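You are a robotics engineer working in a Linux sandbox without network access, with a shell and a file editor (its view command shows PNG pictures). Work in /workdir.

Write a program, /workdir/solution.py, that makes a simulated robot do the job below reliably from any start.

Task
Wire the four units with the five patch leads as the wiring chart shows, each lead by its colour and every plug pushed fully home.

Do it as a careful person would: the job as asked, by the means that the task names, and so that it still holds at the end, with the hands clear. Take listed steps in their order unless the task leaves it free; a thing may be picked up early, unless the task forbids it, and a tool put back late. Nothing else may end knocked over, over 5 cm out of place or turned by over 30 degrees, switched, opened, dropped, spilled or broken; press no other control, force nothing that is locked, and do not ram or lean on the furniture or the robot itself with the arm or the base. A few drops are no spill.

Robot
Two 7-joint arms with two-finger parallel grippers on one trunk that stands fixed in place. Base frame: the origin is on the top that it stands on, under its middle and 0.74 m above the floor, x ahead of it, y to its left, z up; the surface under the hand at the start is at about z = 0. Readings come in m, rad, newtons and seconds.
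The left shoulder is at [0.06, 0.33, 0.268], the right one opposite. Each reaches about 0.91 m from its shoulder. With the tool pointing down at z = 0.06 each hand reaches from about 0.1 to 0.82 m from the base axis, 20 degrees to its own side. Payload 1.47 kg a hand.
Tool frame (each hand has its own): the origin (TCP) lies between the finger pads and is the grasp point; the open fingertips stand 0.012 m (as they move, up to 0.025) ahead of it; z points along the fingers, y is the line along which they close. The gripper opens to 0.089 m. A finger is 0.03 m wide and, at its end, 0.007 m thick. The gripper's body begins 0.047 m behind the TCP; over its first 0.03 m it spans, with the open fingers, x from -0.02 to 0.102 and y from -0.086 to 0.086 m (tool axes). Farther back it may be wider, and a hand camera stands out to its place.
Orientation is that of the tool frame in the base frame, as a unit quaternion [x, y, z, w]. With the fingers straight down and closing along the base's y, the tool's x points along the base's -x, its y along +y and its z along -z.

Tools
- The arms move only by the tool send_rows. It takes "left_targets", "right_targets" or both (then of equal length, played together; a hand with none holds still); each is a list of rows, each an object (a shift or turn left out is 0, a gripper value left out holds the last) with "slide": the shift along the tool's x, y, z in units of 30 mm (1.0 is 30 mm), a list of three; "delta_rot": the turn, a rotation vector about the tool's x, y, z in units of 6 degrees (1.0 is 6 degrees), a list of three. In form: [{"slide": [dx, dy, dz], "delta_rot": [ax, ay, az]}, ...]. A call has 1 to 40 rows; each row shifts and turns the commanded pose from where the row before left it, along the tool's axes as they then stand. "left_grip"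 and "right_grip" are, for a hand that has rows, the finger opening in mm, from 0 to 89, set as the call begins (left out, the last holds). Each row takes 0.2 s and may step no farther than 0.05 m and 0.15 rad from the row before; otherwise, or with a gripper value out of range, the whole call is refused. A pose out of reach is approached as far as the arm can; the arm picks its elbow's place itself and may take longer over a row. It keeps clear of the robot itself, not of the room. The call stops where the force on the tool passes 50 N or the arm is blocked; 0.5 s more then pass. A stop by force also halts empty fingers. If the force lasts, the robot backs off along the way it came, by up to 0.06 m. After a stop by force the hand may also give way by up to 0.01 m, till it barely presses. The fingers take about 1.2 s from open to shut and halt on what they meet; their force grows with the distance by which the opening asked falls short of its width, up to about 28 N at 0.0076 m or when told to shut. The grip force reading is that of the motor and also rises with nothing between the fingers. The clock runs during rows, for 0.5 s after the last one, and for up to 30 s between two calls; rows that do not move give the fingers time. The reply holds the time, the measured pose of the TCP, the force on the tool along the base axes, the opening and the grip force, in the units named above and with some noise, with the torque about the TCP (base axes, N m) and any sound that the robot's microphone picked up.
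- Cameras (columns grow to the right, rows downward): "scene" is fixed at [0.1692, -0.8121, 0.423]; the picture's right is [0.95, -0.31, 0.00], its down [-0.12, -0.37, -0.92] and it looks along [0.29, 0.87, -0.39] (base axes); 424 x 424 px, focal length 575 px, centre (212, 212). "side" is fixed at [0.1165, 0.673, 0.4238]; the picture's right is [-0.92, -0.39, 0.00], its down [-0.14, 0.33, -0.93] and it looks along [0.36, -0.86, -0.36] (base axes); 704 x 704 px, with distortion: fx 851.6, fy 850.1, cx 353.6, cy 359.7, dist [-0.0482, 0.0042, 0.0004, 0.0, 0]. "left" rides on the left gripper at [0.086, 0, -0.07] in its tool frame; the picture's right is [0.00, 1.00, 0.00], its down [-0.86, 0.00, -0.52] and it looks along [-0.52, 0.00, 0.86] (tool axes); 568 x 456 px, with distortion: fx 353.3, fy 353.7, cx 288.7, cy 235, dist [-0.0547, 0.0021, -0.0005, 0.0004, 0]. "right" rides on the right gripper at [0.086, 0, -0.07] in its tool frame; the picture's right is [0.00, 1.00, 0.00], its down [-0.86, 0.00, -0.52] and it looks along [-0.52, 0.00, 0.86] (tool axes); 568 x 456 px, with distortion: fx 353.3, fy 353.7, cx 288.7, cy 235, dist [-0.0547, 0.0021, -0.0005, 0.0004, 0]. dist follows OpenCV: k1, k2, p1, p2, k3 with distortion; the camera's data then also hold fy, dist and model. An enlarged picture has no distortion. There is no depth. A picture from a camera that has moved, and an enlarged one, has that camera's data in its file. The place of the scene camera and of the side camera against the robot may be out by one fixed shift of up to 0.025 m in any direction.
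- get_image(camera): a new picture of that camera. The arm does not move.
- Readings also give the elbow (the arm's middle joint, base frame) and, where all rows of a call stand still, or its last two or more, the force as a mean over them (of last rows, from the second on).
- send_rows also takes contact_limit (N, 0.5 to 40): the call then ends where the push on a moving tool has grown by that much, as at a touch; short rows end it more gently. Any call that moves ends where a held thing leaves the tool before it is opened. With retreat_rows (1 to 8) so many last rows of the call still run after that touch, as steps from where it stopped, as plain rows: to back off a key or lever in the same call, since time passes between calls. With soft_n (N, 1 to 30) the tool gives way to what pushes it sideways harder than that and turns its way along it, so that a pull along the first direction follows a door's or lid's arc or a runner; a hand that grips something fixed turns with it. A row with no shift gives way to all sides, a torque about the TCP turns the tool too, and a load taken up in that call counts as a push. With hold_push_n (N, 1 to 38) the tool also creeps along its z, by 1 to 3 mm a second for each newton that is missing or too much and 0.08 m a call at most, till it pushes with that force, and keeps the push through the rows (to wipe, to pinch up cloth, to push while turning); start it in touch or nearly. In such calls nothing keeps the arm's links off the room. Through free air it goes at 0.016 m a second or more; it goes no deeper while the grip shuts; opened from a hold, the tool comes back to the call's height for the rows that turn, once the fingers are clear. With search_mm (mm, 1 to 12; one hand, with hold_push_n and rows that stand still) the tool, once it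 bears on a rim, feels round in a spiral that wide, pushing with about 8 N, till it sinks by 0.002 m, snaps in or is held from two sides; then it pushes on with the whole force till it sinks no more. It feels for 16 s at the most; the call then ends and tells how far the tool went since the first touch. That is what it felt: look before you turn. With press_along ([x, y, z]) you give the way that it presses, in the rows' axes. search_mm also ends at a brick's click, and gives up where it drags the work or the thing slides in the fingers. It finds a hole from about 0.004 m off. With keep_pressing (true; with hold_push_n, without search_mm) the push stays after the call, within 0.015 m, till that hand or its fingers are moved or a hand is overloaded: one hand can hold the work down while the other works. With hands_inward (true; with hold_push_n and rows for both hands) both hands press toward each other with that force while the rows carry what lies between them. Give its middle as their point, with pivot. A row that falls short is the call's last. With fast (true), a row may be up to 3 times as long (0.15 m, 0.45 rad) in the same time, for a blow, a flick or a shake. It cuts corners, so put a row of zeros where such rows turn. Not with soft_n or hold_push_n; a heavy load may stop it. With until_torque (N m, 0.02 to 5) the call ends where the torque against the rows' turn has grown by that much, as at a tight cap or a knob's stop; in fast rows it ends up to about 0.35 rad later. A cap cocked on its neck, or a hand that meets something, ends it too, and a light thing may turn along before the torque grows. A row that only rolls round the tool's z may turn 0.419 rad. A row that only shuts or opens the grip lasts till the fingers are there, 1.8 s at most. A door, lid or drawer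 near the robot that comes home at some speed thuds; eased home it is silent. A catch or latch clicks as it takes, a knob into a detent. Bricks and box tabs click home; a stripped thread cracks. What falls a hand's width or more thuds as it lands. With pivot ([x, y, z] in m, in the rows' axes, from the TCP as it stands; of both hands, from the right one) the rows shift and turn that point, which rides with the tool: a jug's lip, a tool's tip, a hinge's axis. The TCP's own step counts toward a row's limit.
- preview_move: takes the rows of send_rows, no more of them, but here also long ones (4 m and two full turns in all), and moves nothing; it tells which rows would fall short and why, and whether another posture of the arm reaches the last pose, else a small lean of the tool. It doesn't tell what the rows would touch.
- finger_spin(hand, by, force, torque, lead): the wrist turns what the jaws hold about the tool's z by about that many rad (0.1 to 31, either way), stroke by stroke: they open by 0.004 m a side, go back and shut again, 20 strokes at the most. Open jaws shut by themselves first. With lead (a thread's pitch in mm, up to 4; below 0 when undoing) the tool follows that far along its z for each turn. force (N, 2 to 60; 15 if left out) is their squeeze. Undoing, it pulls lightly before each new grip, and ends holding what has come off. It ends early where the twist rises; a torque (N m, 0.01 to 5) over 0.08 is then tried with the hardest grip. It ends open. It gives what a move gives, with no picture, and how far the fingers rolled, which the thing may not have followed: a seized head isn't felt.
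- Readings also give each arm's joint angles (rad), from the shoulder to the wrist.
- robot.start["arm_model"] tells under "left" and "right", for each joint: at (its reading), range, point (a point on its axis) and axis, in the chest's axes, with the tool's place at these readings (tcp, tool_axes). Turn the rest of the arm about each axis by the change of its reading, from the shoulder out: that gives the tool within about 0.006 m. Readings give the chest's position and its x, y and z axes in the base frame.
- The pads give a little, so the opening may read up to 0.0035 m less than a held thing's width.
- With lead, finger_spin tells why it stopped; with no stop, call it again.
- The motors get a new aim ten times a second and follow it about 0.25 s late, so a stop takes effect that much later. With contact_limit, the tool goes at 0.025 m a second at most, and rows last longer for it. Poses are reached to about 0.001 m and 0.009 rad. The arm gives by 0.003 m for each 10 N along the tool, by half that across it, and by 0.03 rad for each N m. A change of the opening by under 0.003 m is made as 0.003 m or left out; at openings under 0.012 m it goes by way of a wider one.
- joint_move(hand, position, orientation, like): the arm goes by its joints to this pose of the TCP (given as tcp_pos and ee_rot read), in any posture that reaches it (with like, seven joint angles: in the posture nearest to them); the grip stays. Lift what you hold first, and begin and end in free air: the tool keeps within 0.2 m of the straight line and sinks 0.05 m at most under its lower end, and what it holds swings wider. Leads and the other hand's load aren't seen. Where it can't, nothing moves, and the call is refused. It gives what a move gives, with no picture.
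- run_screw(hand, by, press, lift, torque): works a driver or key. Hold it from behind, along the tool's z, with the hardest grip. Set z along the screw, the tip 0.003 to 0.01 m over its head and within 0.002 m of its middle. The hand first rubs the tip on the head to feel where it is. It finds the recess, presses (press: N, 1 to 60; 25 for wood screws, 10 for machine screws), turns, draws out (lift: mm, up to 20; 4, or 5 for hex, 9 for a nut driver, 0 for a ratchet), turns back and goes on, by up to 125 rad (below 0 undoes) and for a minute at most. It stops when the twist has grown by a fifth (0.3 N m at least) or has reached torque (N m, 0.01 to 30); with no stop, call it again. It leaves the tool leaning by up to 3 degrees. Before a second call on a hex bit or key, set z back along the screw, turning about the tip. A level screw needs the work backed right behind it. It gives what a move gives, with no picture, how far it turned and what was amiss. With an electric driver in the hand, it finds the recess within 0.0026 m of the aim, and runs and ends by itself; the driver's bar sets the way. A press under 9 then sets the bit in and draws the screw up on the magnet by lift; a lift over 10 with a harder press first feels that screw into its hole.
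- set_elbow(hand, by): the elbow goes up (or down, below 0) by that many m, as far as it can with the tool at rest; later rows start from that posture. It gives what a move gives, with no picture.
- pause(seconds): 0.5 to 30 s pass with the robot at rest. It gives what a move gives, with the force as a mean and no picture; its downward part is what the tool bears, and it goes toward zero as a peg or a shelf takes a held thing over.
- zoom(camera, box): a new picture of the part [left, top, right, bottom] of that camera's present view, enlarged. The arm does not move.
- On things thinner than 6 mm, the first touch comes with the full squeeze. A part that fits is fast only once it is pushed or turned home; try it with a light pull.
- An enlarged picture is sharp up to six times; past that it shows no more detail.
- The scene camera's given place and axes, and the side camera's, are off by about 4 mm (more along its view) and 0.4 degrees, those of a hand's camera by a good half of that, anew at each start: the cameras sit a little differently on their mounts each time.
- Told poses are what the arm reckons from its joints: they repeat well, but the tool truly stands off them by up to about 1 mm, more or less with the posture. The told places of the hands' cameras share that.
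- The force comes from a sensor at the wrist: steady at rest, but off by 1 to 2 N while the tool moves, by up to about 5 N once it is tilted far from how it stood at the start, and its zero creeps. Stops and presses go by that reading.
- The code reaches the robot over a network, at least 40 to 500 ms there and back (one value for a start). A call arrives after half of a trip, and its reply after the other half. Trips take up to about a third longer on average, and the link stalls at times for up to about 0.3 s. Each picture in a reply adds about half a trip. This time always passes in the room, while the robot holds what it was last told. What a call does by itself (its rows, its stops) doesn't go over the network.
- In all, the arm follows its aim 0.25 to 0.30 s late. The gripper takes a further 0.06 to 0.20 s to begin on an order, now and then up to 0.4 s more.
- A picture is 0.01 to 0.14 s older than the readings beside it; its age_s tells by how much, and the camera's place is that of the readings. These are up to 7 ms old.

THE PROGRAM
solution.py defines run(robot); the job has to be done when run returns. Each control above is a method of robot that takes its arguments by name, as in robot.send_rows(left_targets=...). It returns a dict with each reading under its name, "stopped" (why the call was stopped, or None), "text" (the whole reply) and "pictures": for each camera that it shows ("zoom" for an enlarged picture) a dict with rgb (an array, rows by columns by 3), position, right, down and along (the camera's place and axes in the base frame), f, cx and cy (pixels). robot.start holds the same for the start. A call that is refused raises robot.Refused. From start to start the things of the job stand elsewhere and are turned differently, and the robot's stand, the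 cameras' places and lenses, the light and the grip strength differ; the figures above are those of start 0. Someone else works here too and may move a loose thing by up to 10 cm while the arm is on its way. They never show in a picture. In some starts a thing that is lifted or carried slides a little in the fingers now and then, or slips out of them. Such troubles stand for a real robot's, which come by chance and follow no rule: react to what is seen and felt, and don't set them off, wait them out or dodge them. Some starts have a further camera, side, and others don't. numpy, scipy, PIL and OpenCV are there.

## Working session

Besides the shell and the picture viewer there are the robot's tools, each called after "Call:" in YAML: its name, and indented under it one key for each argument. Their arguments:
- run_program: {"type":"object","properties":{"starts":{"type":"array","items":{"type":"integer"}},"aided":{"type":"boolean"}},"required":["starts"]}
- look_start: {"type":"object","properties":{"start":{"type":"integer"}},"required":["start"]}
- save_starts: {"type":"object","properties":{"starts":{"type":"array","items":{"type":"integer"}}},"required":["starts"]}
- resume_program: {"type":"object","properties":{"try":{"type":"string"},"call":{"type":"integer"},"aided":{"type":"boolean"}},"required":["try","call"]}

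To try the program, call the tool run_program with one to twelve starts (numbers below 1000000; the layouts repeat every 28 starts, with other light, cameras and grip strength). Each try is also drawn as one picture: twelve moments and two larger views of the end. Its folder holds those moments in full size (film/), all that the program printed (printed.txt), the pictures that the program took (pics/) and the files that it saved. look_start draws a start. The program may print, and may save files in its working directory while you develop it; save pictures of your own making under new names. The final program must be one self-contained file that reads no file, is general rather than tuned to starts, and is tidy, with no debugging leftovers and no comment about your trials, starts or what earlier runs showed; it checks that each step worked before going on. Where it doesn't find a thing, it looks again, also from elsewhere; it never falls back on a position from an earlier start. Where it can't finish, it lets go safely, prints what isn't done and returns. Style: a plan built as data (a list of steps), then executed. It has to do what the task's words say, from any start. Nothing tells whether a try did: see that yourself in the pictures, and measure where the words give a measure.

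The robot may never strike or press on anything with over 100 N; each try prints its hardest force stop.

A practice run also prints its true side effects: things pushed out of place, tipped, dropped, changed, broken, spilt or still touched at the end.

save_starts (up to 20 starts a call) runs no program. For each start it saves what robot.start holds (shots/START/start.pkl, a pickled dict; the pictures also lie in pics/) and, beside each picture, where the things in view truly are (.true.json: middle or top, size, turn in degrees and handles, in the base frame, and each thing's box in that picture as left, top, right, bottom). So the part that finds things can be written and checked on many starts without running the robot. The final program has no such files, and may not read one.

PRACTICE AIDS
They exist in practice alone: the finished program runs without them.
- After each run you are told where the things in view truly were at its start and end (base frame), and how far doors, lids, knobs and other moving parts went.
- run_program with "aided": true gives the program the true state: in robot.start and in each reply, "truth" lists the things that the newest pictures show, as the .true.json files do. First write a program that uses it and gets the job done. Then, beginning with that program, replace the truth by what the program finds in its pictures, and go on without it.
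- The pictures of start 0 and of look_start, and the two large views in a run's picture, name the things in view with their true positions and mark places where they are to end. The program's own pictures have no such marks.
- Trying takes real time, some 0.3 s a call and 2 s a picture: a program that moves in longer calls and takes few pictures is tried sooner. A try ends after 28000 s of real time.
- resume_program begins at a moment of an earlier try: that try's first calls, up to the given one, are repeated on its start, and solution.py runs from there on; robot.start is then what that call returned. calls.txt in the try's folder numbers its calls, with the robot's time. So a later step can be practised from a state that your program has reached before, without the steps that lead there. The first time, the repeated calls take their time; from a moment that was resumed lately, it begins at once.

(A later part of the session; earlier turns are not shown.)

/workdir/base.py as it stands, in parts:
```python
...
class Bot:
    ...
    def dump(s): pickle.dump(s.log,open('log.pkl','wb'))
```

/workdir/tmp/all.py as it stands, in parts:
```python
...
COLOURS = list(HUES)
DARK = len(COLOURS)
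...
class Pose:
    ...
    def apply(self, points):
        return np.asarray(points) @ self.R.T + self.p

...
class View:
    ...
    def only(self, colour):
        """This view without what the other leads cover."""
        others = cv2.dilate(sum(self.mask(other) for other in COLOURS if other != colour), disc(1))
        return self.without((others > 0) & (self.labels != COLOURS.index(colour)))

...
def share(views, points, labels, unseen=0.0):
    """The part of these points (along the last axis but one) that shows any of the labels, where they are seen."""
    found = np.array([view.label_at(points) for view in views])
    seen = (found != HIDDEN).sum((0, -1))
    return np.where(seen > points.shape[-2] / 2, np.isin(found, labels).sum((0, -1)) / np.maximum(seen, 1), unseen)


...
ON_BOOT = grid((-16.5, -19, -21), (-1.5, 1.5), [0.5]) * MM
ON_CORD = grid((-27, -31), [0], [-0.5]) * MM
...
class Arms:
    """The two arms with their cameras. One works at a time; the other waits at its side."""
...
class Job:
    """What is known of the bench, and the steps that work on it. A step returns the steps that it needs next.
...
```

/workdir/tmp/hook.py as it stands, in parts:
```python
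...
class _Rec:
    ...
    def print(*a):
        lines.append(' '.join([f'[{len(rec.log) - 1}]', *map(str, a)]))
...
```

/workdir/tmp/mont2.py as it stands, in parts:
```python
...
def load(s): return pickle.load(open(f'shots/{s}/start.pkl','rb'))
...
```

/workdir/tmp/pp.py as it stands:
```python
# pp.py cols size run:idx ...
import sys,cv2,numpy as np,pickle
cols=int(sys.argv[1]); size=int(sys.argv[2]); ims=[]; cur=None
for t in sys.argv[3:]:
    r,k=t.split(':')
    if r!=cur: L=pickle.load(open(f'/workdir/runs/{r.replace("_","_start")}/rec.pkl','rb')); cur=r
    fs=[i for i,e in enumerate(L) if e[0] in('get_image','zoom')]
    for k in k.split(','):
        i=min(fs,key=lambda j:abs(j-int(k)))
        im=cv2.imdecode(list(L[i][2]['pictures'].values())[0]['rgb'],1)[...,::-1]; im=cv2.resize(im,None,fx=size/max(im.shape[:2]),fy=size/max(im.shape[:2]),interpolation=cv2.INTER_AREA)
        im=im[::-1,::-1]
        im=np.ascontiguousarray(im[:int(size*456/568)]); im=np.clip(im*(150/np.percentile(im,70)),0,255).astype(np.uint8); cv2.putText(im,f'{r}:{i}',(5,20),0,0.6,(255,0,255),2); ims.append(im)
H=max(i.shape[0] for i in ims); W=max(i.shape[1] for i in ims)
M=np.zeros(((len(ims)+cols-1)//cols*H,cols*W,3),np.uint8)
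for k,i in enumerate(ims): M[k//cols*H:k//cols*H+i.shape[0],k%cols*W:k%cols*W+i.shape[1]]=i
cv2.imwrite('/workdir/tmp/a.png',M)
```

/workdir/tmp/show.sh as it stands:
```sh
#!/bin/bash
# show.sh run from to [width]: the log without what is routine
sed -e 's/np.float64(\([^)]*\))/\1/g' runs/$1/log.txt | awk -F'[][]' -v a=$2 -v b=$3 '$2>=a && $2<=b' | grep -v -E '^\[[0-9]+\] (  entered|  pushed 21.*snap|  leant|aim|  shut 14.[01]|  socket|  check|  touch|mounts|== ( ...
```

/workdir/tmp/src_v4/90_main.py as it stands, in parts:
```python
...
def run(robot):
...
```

View /workdir/tmp/a.png

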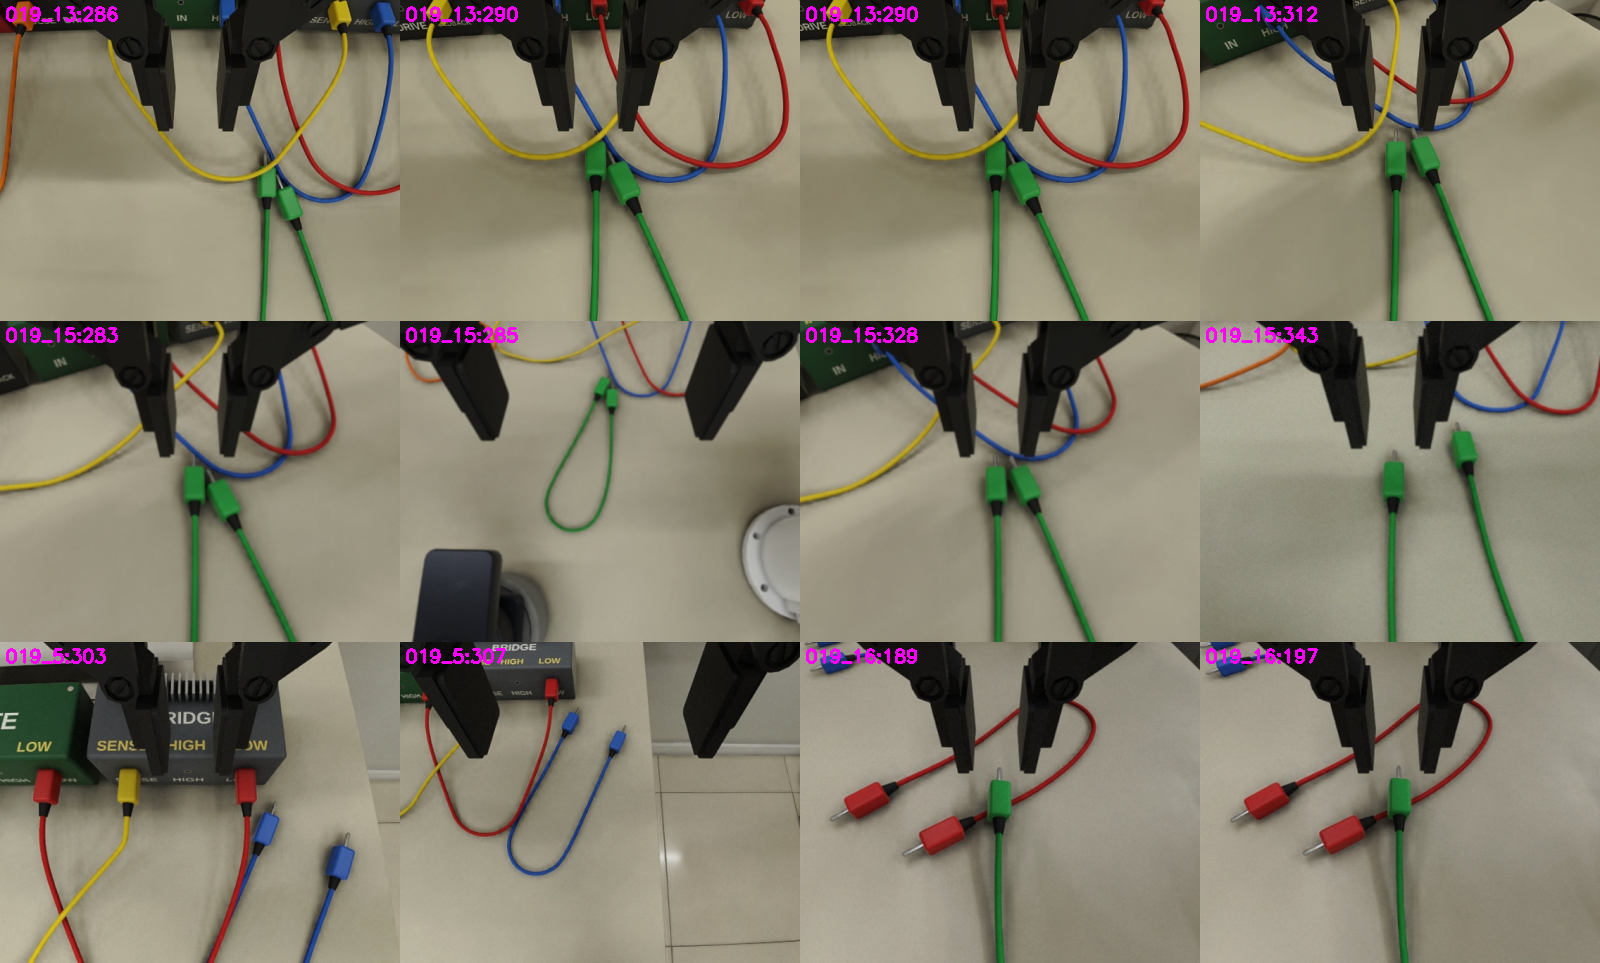

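```bash
cd /workdir && for a in "4 255 305" "26 340 425" "10 39 400" ; do set -- $a; echo "## $1"; tmp/show.sh 019_start$1 $2 $3 130 | grep -v -E '  shut|  aside' | awk '/loose/{l=$0;next} {if(l&&!/== /)print l; if(!/== /)l=""; print}' ; done | cut -c1-150
```

```text
## 4
[258] == plug_in yellow 1 529.1
[262] loose y(241 163 6 -38)(328 204 6 -36) b(328 -297 7 15)(380 -332 7 24)
[264] take yellow [241.3 162.7   6.3] -38 pitch 0 again [0.  0.4 0. ] 1.00
[269] lay down at [230. -54.   7.] 0.015
[272] == plug_in yellow 2 569.3
[276] loose y(304 189 7 23)(295 383 7 -21) b(328 -297 7 15)(380 -332 7 24)
[278] take yellow [303.6 189.4   7. ] 23 pitch 1 again [ 0.3 -0.1 -0. ] 0.96
[278]   grasp [6.0, 17.5, 5.0] entry [0, 0]  0.40 plain 1.90
[283] lay down at [230. -54.   7.] 1.056
[286] == plug_in yellow 3 612.5
[291] == draw_back yellow 1 621.5
[291] loose y(295 383 7 -21)(230 -54 7 -0) b(328 -297 7 15)(380 -332 7 24)
[293] draw yellow [ 74. -33.   2.] [ 96. -45.   2.] [  -0. -110.    0.] left
[296] draw_back: the fingers meet something in the bend of the yellow cord
[297] == plug_in yellow 4 641.9
[301] == draw_back yellow 1 648.1
[301] loose y(295 383 7 -21)(230 -54 7 -0) b(328 -297 7 15)(380 -332 7 24)
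[303] draw yellow [ 74. -33.   2.] [ 96. -45.   2.] [  -0. -110.    0.] left
## 26
[343] == clear_place yellow 1 664.3
[343] == plug_in yellow 1 664.3
[347] loose y(310 227 6 3)(337 255 7 -17)
[349] take yellow [310.2 226.8   5.6] 3 pitch 2 again [ 0.5 -0.2  0. ] 1.00
[349]   grasp [6.0, 22.0, 5.0] entry [0, 0]  0.05 plain 0.07
[354] lay down at [229. -54.   7.] 0.015
[357] == plug_in yellow 2 702.5
[367] loose y(264 188 6 46)(296 385 7 -169)
[369] take yellow [264.1 188.    6.2] 46 pitch 1 again [0.1 0.1 0. ] 0.71
[369]   grasp [6.0, 22.0, 5.0] entry [0, 0]  0.60 plain 1.90
[374] lay down at [229. -54.   7.] 1.057
[377] == plug_in yellow 3 752.8
[395] loose y(232 -41 6 -5)(236 -61 6 15)
[397] take yellow [235.9 -61.3   6.5] 15 pitch 2 again [0.2 0.  0. ] 1.00
[397]   grasp [22.0, 17.5, 5.0] entry [0, 0]  1.26 plain 3.20
[402] lay down at [189. -74.   7.] 0.028
[405] == plug_in yellow 4 802.3
[409] loose y(189 -74 6 2)(217 -41 6 -11)
[411] take yellow [189.4 -73.8   6. ] 2 pitch 2 again [ 0.1 -0.3  0. ] 1.00
## 10
[39] loose r(367 -18 3 -27)(335 -76 4 -30) o(399 47 6 -22)(427 110 6 -21) y(306 133 5 28)(337 74 6 27) g(329 -219 7 -9)(340 -154 5
[39] order orange green blue red yellow 9.9 over ['ry', 'or', 'oy', 'yr', 'gb']
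[39] == clear_place orange 1 56.6
[43] == set_aside ('yellow', 'orange') 1 64.6
[49] loose r(367 -17 7 -29)(336 -73 8 -33) o(401 49 7 -23)(426 110 8 -22) y(305 133 6 28)(336 74 6 26) g(342 -152 7 -15)(203 -126 
[51] take yellow [305.5 133.    6.2] 28 pitch 2 again [-0.2  0.2  0. ] 0.96
[51]   grasp [14.0, 17.5, 1.5] entry [0, 0]  0.20 plain 1.41
[56] lay down at [242. 196.   7.] 0.181
[59] == clear_place orange 2 102.2
[63] == plug_in orange 1 106.7
[67] loose r(335 -73 7 -36)(367 -16 7 -34) o(361 141 6 -37)(300 77 12 -49) y(338 91 6 13)(249 202 6 25) g(342 -152 7 -15)(203 -126
[69] take orange [360.9 141.4   5.6] -37 pitch 2 again [-0.1 -0.5  0. ] 1.00
[85] == clear_place orange 1 147.0
[89] == plug_in orange 1 150.9
[93] loose r(335 -74 7 -34)(367 -17 6 -34) o(300 66 7 -67) y(337 91 6 11)(258 210 7 41) g(341 -152 6 -12) b(409 -188 6 21)(432 -25
[95] take orange [299.7  66.    7.2] -67 pitch -3 again [ 0.7 -1.   0. ] 0.98
[95]   grasp [6.0, 17.5, 5.0] entry [0, 0]  0.33 plain 1.90
[110] == clear_place green 1 193.5
[114] == set_aside ('red', 'green') 1 197.6
[120] loose r(335 -75 6 -33)(367 -17 6 -33) y(262 204 7 38)(335 94 7 14) g(330 -217 7 -10)(341 -152 6 -11) b(409 -188 7 21)(433 -2
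[122] take red [366.8 -17.2   5.8] -33 pitch 2 again [ 0.1 -0.5 -0. ] 1.00
[127] lay down at [271. -64.   7.] 0.000
[130] == clear_place green 2 231.5
[134] == plug_in green 1 235.7
[138] loose r(304 -69 5 -30)(293 -83 7 -45) y(263 202 7 45)(318 89 5 11) g(330 -218 5 -11)(341 -152 5 -9) b(410 -188 6 20)(433 -25
[140] take green [ 341.2 -152.1    5.2] -9 pitch 3 again [ 0.1 -0.2 -0. ] 0.91
[158] == clear_place green 1 284.5
[162] == plug_in green 1 288.5
[167] loose r(294 -83 7 -53)(304 -68 7 -27) y(263 202 7 45)(318 89 6 11) g(334 -194 5 -68) b(409 -189 5 20)(433 -251 6 21)
[169] take green [ 333.6 -194.4    4.9] -68 pitch 2 again [ 0.5 -0.6 -0. ] 1.00
[185] == clear_place blue 1 338.1
[189] == plug_in blue 1 342.1
[193] loose r(294 -84 7 -50)(303 -68 5 -28) y(317 86 7 13)(263 202 7 45) b(432 -251 6 21)(409 -189 6 21)
[195] take blue [ 408.6 -189.5    5.8] 21 pitch 0 again [ 0.4  0.5 -0. ] 1.00
[210] == clear_place blue 1 382.4
[214] == plug_in blue 1 386.6
[218] loose r(303 -68 5 -28)(294 -84 6 -50) y(317 86 7 11)(263 202 7 45) b(435 -241 6 -28)
[220] take blue [ 434.8 -241.2    6.3] -28 pitch 4 again [0. 0. 0.] 0.00
[235] == clear_place red 1 423.2
[239] == plug_in red 1 427.2
[243] loose r(304 -68 6 -27)(295 -84 7 -49) y(317 87 7 13)(263 202 7 45)
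[245] take red [294.8 -83.7   6.6] -49 pitch 0 again [-0.1 -0.3 -0. ] 0.87
[245]   grasp [6.0, 22.0, 1.5] entry [34, 0]  0.70 plain 3.20
[248] plug_in: the lead caught on something
[248]   give way [-2.2 -1.3  0. ]
[252] == plug_in red 2 457.8
[266] loose r(256 -91 7 -53)(291 -44 5 -17) y(314 88 7 12)(263 203 6 41)
[268] take red [256.3 -90.7   6.7] -53 pitch -5 again [ 0.7 -0.3 -0. ] 1.00
[285] == clear_place red 1 524.0
[289] == plug_in red 1 528.2
[293] loose r(328 -255 6 -60) y(314 88 7 12)(263 203 6 41)
[295] take red [ 327.8 -254.6    5.6] -60 pitch 2 again [ 0.  -0.6 -0. ] 1.00
[295]   grasp [4.0, 22.0, 1.5] entry [0, 0]  0.05 plain 0.10
[311] == clear_place yellow 1 570.5
[311] == plug_in yellow 1 570.5
[320] loose y(253 54 7 99)(324 68 9 91)
[322] take yellow [253.2  53.8   7.4] 99 pitch 4 again [ 0.7  0.3 -0. ] 1.00
[338] == clear_place yellow 1 629.8
[338] == plug_in yellow 1 629.8
[342] loose y(326 67 8 94)
[344] take yellow [325.9  67.1   7.9] 94 pitch -5 again [ 1.4  0.7 -0. ] 0.95
[344]   grasp [6.0, 22.0, 1.5] entry [34, 0]  0.50 plain 1.90
[351] lay down at [351.  -5.   7.] 0.432
[354] plug_in: the yellow plug has shifted too far in the fingers
[355] == plug_in yellow 2 682.2
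[359] loose y(360 1 8 -52)
[362] take yellow [360.4   1.    7.6] -52 pitch 8 again [ 0.1  0.6 -0. ] 0.33
[362]   grasp [10.0, 22.0, 1.5] entry [34, 0]  0.53 plain 1.90
[365] plug_in: the fingers shut to 14.4 mm at the yellow plug
[366] == plug_in yellow 3 710.3
[370] loose y(360 11 7 -42)
[372] take yellow [360.4  10.6   6.9] -42 pitch -2 again [-1.1 -0.4 -0. ] 0.36
[372]   grasp [-20.0, 22.0, 1.5] entry [0, 0]  1.01 plain 1.90
[377] lay down at [291.  66.   7.] 0.303
[380] == plug_in yellow 4 741.6
[384] loose y(315 43 8 17)
[386] take yellow [315.3  43.4   7.7] 17 pitch -5 again [-1.2 -0.9 -0. ] 0.53
[386]   grasp [6.0, 22.0, 1.5] entry [0, 0]  1.90 plain 1.90
[386] == draw_back yellow 1 747.9
[388] draw yellow [293.  29.   2.] [323.  21.   2.] [-110.   -0.    0.] right
[388] draw_back: a seated lead lies in the way of the yellow one
[389] == plug_in yellow 5 752.2
[393] loose y(314 43 7 12)
[395] take yellow [314.4  43.1   7. ] 12 pitch -7 again [-0.8  0.3  2.7] 0.70
[395]   grasp [6.0, 22.0, 1.5] entry [0, 0]  1.90 plain 1.90
[398] plug_in: the fingers shut to 15.1 mm at the yellow plug
[399] == plug_in yellow 6 773.3
```

```bash
cd /workdir && python3 tmp/pp.py 3 520 019_4:274,276,289,291 019_26:359,361,363,365,367; grep -c . runs/019_start4/log.txt; grep -ho ' [a-z]\(([^)]*)\)\+' runs/01[89]*/log.txt | grep -o '[a-z]\?([0-9-]* [0-9-]* ' | awk -F'[( ]' '$3>290' | sort | uniq -c | sort -k1nr | head
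```

```text
212
      8 (502 303 
      2 (296 385 
      2 (380 292 
      2 y(295 383 
      1 (292 384 
      1 (295 383 
      1 (503 304 
      1 y(301 390 
      1 y(379 292 
      1 y(502 303 
```

View /workdir/tmp/a.png

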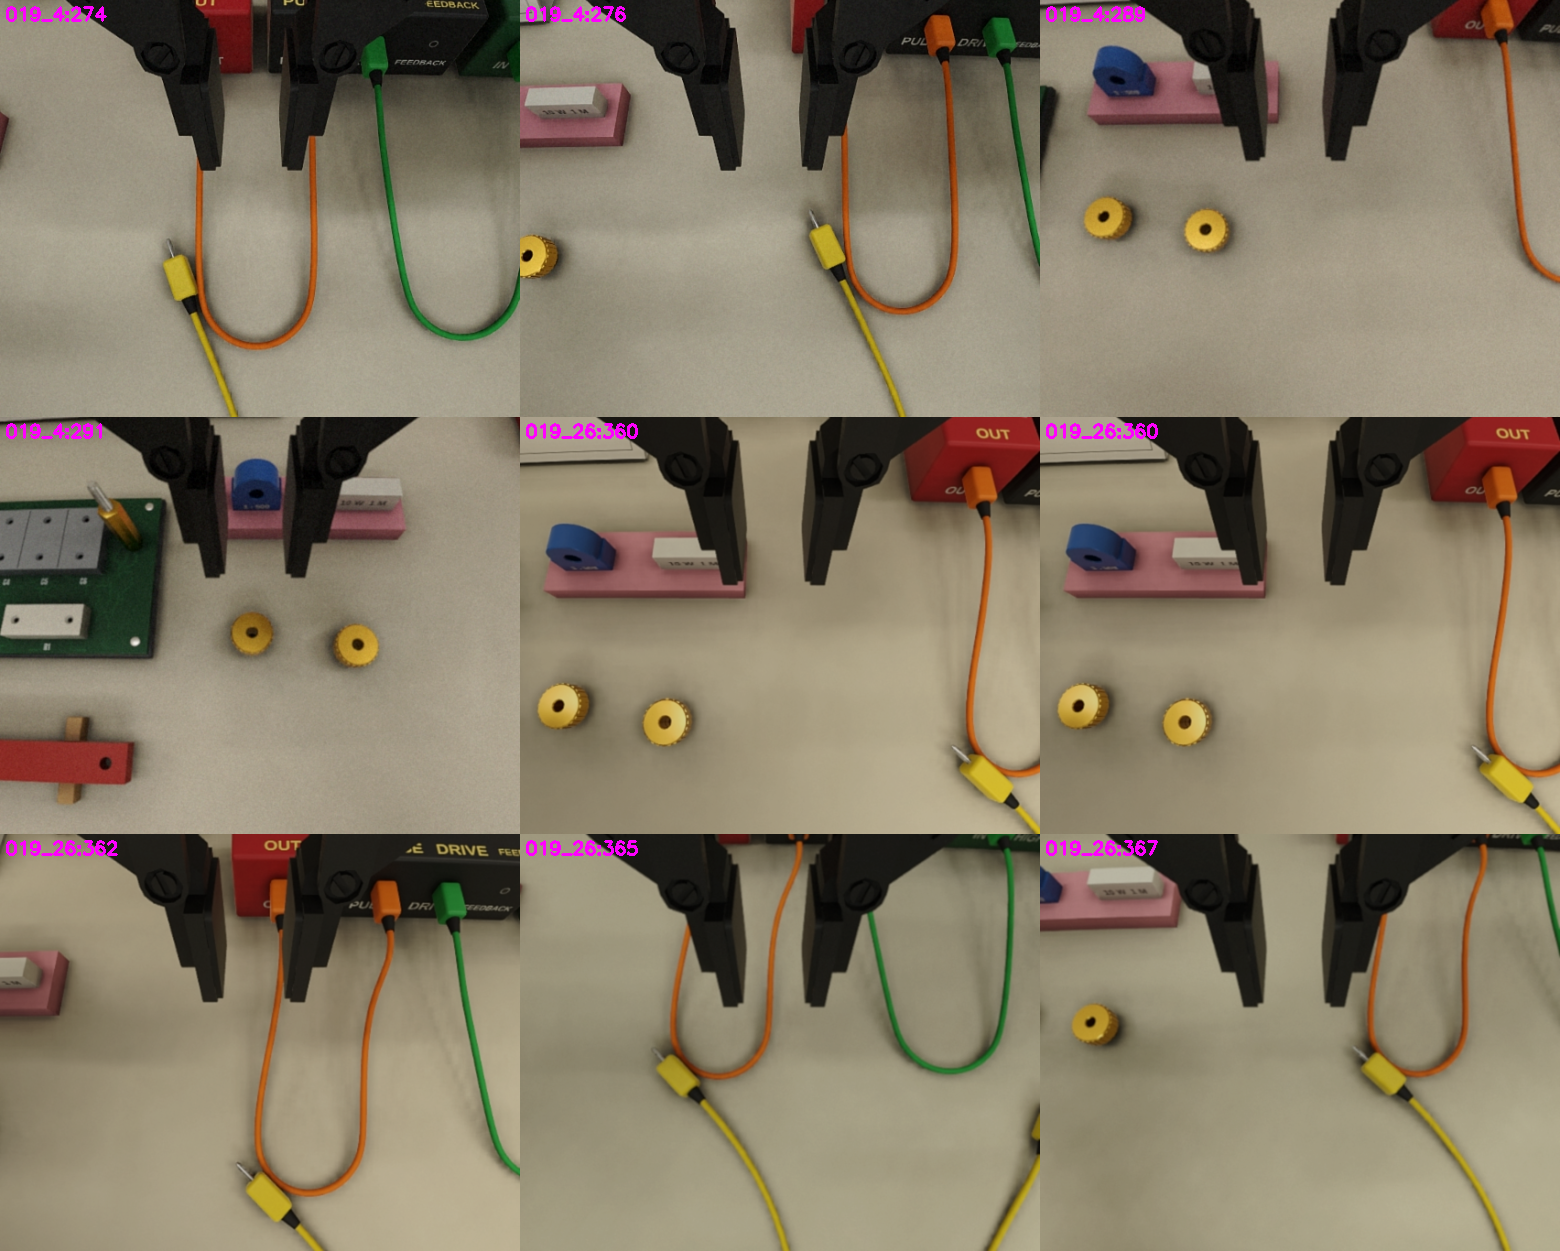

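```bash
cd /workdir && cat > tmp/t32.py <<'E'
import sys,glob,pickle,time,io,contextlib
exec(''.join(open(f).read() for f in sorted(glob.glob('/workdir/tmp/src_v4/*.py'))))
np.set_printoptions(precision=3,suppress=True,linewidth=200,legacy='1.25')
class End(BaseException): pass
class Replay:
    class Refused(Exception): pass
    def __init__(s,L): s.L=L; s.i=0; s.start=L[0][2]
    def __getattr__(s,name):
        def f(**a):
            s.i+=1
            if s.i>=len(s.L) or s.L[s.i][0]!=name: raise End()
            n,_,rep=s.L[s.i]
            if isinstance(rep,str): raise s.Refused(rep)
            rep=dict(rep)
            if rep.get('pictures'): rep['pictures']={k:dict(v,rgb=cv2.imdecode(v['rgb'],1)) for k,v in rep['pictures'].items()}
            return rep
        return f
_look=Arms.look
def look(self):
    v=_look(self); v.idx=self.robot.i; return v
Arms.look=look
T=lambda p:(p.p,p.R)
_fp=find_plugs
def find_plugs(views,colour,rack):
    out=_fp(views,colour,rack); vs=[v.only(colour) for v in views]
    for p in out:
        D['plugs'].append((R.i,colour,T(p),[v.idx for v in views],float(share(vs,p.apply(ON_BOOT),DARK,-1)),float(share(vs,p.apply(ON_CORD),COLOURS.index(colour),-1))))
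    return out
_bg=Job.best_grasp
def bg(self,colour,plug,failed,limit):
    g=_bg(self,colour,plug,failed,limit)
    D['grasps'].append((R.i,colour,T(plug),[v.idx for v in self.views],{c:[T(p) for p in ps] for c,ps in self.loose.items()},list(self.seated),g and (g.setback,g.opening,g.tip,g.entry,g.sweep)))
    return g
Job.best_grasp=bg
for r in sys.argv[1:]:
    R=Replay(pickle.load(open(r+'/rec.pkl','rb'))); D=dict(plugs=[],grasps=[])
    with contextlib.redirect_stdout(io.StringIO()):
        try: run(R)
        except End: pass
    pickle.dump(D,open(r+'/data.pkl','wb')); print(r,R.i,len(R.L),len(D['plugs']),len(D['grasps']),flush=True)
E
export OMP_NUM_THREADS=1 OPENBLAS_NUM_THREADS=1; ls -d runs/019* | xargs -n 1 -P 2 timeout 560 python3 tmp/t32.py
```

```text
runs/019_start13 405 406 114 15
runs/019_start10 591 592 138 24
runs/019_start15 423 424 101 16
runs/019_start16 443 444 132 18
runs/019_start19 416 417 130 15
runs/019_start24 380 381 107 14
runs/019_start21 807 807 299 48
runs/019_start26 477 478 139 18
runs/019_start4 441 442 128 15
runs/019_start5 464 465 120 17
runs/019_start7 401 402 120 14
runs/019_start9 712 712 289 19
```

```bash
cd /workdir && cat > tmp/t33.py <<'E'
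import pickle,glob,numpy as np
rows=[]
for d in sorted(glob.glob('/workdir/runs/019*')):
    for i,c,(p,R),vs,b,k in pickle.load(open(d+'/data.pkl','rb'))['plugs']:
        if 0<=b<0.7 or 0<=k<0.7 or (b<0 and k<0): rows.append((d[-7:],i,c[0],(p*1000).round().astype(int).tolist(),round(b,2),round(k,2),len(vs)))
seen=set()
for r in rows:
    key=(r[0],r[2],r[3][0]//6,r[3][1]//6)
    if key not in seen: seen.add(key); print(*r)
print(len(rows))
E
python3 tmp/t33.py
```

```text
start10 39 o [427, 110, 6] 0.67 1.0 6
start10 39 y [337, 74, 6] 0.95 0.67 6
start10 43 o [339, 67, 5] 1.0 0.0 2
start10 43 g [340, -148, 10] -1.0 -1.0 2
start10 49 y [298, 389, 7] -1.0 -1.0 3
start10 49 g [203, -126, 10] -1.0 -1.0 3
start10 114 y [219, 64, 7] -1.0 -1.0 2
start10 120 y [335, 94, 7] 1.0 0.5 3
start10 359 y [360, 1, 8] 0.5 0.5 2
start10 370 y [360, 11, 7] 0.75 0.5 2
start10 384 y [315, 43, 8] 0.5 0.5 2
start10 413 y [308, 42, 7] 0.45 0.5 2
start10 454 y [305, 49, 8] 0.29 0.0 2
start10 524 y [330, 47, 9] 0.71 0.0 2
start13 44 o [429, 39, 7] -1.0 -1.0 2
start13 44 g [246, -56, 7] -1.0 0.67 2
start13 64 o [429, 45, 7] 0.67 1.0 2
start13 90 r [243, -65, 10] 0.44 -1.0 2
start13 114 r [229, -63, 10] -1.0 -1.0 2
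start13 118 y [318, 148, 7] -1.0 -1.0 2
start13 118 g [268, -118, 6] -1.0 -1.0 2
start13 140 r [291, -138, 10] 0.33 0.0 2
start13 144 g [289, -120, 5] 0.45 -1.0 2
start13 213 y [243, -5, 7] 0.0 0.0 2
start15 43 g [265, -120, 7] -1.0 -1.0 2
start15 47 r [333, 1, 6] -1.0 -1.0 2
start15 47 r [328, 67, 6] -1.0 -1.0 2
start15 47 r [318, 0, 7] -1.0 -1.0 2
start15 70 y [297, 391, 7] -1.0 -1.0 2
start15 74 o [327, -5, 8] -1.0 -1.0 2
start15 102 g [267, -56, 7] -1.0 -1.0 2
start15 147 r [328, 65, 7] -1.0 -1.0 2
start15 151 y [402, 196, 7] -1.0 -1.0 2
start15 151 y [419, 259, 7] -1.0 -1.0 2
start15 198 y [400, 191, 10] -1.0 -1.0 2
start15 198 y [410, 199, 7] -1.0 -1.0 2
start15 229 y [300, 389, 7] 0.0 0.0 4
start16 47 g [320, -98, 10] -1.0 -1.0 2
start16 75 g [314, -163, 7] -1.0 -1.0 2
start16 102 b [357, -294, 7] -1.0 -1.0 3
start16 116 r [359, -102, 5] 1.0 0.33 2
start16 120 r [321, -106, 5] 0.42 1.0 2
start16 120 b [379, -355, 7] -1.0 -1.0 2
start16 162 r [297, -35, 5] 1.0 0.5 2
start16 168 y [403, 259, 7] -1.0 -1.0 3
start16 182 g [210, -53, 7] -1.0 -1.0 2
start16 186 r [250, -72, 6] 1.0 0.67 2
start16 247 b [377, -355, 7] -1.0 -1.0 2
start16 297 y [382, 196, 10] -1.0 -1.0 2
start16 317 y [319, 182, 6] 0.5 -1.0 2
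start19 49 g [224, -112, 10] -1.0 -1.0 3
start19 67 y [237, 172, 8] -1.0 -1.0 2
start19 89 r [429, -123, 6] 0.67 -1.0 2
start19 118 b [405, -284, 7] -1.0 -1.0 2
start19 150 b [434, -343, 7] -1.0 -1.0 3
start19 260 r [402, -308, 7] 0.0 0.0 2
start21 39 r [393, -38, 7] 0.94 0.67 6
start21 88 g [294, -56, 6] -1.0 -1.0 2
start21 88 b [296, -277, 7] -1.0 -1.0 2
start21 222 y [296, 388, 7] -1.0 -1.0 2
start21 273 g [344, -165, 7] 1.0 0.5 2
start21 626 b [251, -126, 7] 0.0 0.25 2
start24 39 y [370, 239, 6] 0.67 1.0 6
start24 67 r [318, 10, 6] -1.0 -1.0 2
start24 67 r [324, -55, 7] -1.0 -1.0 2
start24 67 y [312, 247, 7] -1.0 -1.0 2
start24 92 g [309, -150, 7] -1.0 -1.0 2
start24 112 b [382, -278, 10] -1.0 -1.0 2
start24 136 r [265, 66, 10] -1.0 -1.0 2
start26 67 y [305, 226, 7] -1.0 -1.0 2
start26 88 y [296, 390, 7] 0.0 -1.0 2
start26 92 y [315, 232, 7] -1.0 -1.0 2
start26 119 b [375, -289, 7] -1.0 -1.0 3
start26 157 r [290, 77, 6] -1.0 -1.0 2
start26 185 r [303, -61, 6] 1.0 0.5 2
start26 347 y [297, 389, 7] 0.0 -1.0 2
_start4 39 o [407, 84, 3] 0.61 1.0 6
_start4 39 y [334, 140, 7] 0.73 0.5 6
_start4 70 g [338, -141, 10] -1.0 -1.0 2
_start4 90 y [296, 390, 7] -1.0 -1.0 2
_start4 94 y [329, 204, 7] 0.67 1.0 2
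_start4 94 g [348, -206, 10] -1.0 -1.0 2
_start4 116 y [242, 164, 6] 0.67 1.0 2
_start4 116 b [375, -268, 7] -1.0 -1.0 2
_start4 208 r [212, -112, 7] -1.0 -1.0 2
_start4 212 b [380, -332, 7] -1.0 -1.0 2
_start4 237 b [328, -297, 7] 0.0 -1.0 2
_start4 276 y [295, 383, 7] -1.0 -1.0 2
_start4 354 b [330, -296, 7] -1.0 -1.0 2
_start5 43 g [283, -126, 7] -1.0 -1.0 2
_start5 49 r [411, -139, 7] -1.0 -1.0 3
_start5 49 y [300, 390, 7] -1.0 -1.0 3
_start5 63 y [296, 389, 7] -1.0 -1.0 2
_start5 67 r [412, -138, 7] -1.0 -1.0 2
_start5 67 y [298, 189, 6] -1.0 -1.0 2
_start5 67 g [286, -59, 7] -1.0 -1.0 2
_start5 89 r [271, -117, 10] -1.0 -1.0 2
_start5 94 o [295, 191, 7] -1.0 -1.0 2
_start5 94 o [311, 188, 7] -1.0 -1.0 2
_start5 94 g [289, -60, 6] -1.0 -1.0 2
_start5 118 y [299, 173, 7] -1.0 -1.0 2
_start5 144 r [406, -133, 7] -1.0 0.0 2
_start5 216 y [299, 174, 7] -1.0 -1.0 2
_start5 216 b [420, -304, 7] -1.0 -1.0 2
_start5 259 y [342, 124, 7] 0.6 1.0 2
_start7 63 y [295, 389, 7] -1.0 -1.0 2
_start7 88 g [336, -136, 7] -1.0 -1.0 2
_start7 92 r [303, 7, 4] -1.0 -1.0 2
_start7 119 b [215, -246, 10] -1.0 -1.0 3
_start7 192 r [295, -56, 7] -1.0 -1.0 2
_start7 256 r [239, -1, 7] -1.0 -1.0 2
_start7 256 y [265, 295, 7] -1.0 -1.0 2
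_start7 289 y [351, 214, 7] -1.0 -1.0 2
_start7 326 y [291, 170, 6] -1.0 -1.0 2
_start7 326 y [292, 384, 7] -1.0 -1.0 2
_start7 355 y [420, 31, 7] -1.0 0.0 2
_start9 50 y [384, 156, 10] -1.0 -1.0 3
_start9 70 o [364, 106, 7] 0.67 1.0 3
_start9 109 r [272, -169, 7] 1.0 0.67 2
_start9 160 b [115, -120, 7] 1.0 0.5 10
_start9 165 y [246, 147, 10] -1.0 -1.0 2
_start9 165 g [283, -104, 7] -1.0 -1.0 2
_start9 191 g [207, -95, 7] -1.0 0.0 2
_start9 207 r [283, -75, 7] -1.0 -1.0 2
_start9 207 b [168, -44, 8] -1.0 -1.0 2
_start9 339 o [343, 24, 7] -1.0 -1.0 2
_start9 403 o [339, 21, 7] -1.0 -1.0 2
_start9 476 o [212, -9, 7] -1.0 -1.0 2
_start9 509 r [104, -166, 7] -1.0 -1.0 2
_start9 509 o [397, 49, 7] 0.67 1.0 2
_start9 529 o [214, -14, 7] -1.0 -1.0 2
_start9 529 o [213, 16, 7] -1.0 -1.0 2
_start9 534 o [366, 107, 7] 0.67 1.0 2
_start9 612 r [285, -69, 8] -1.0 -1.0 2
178
```

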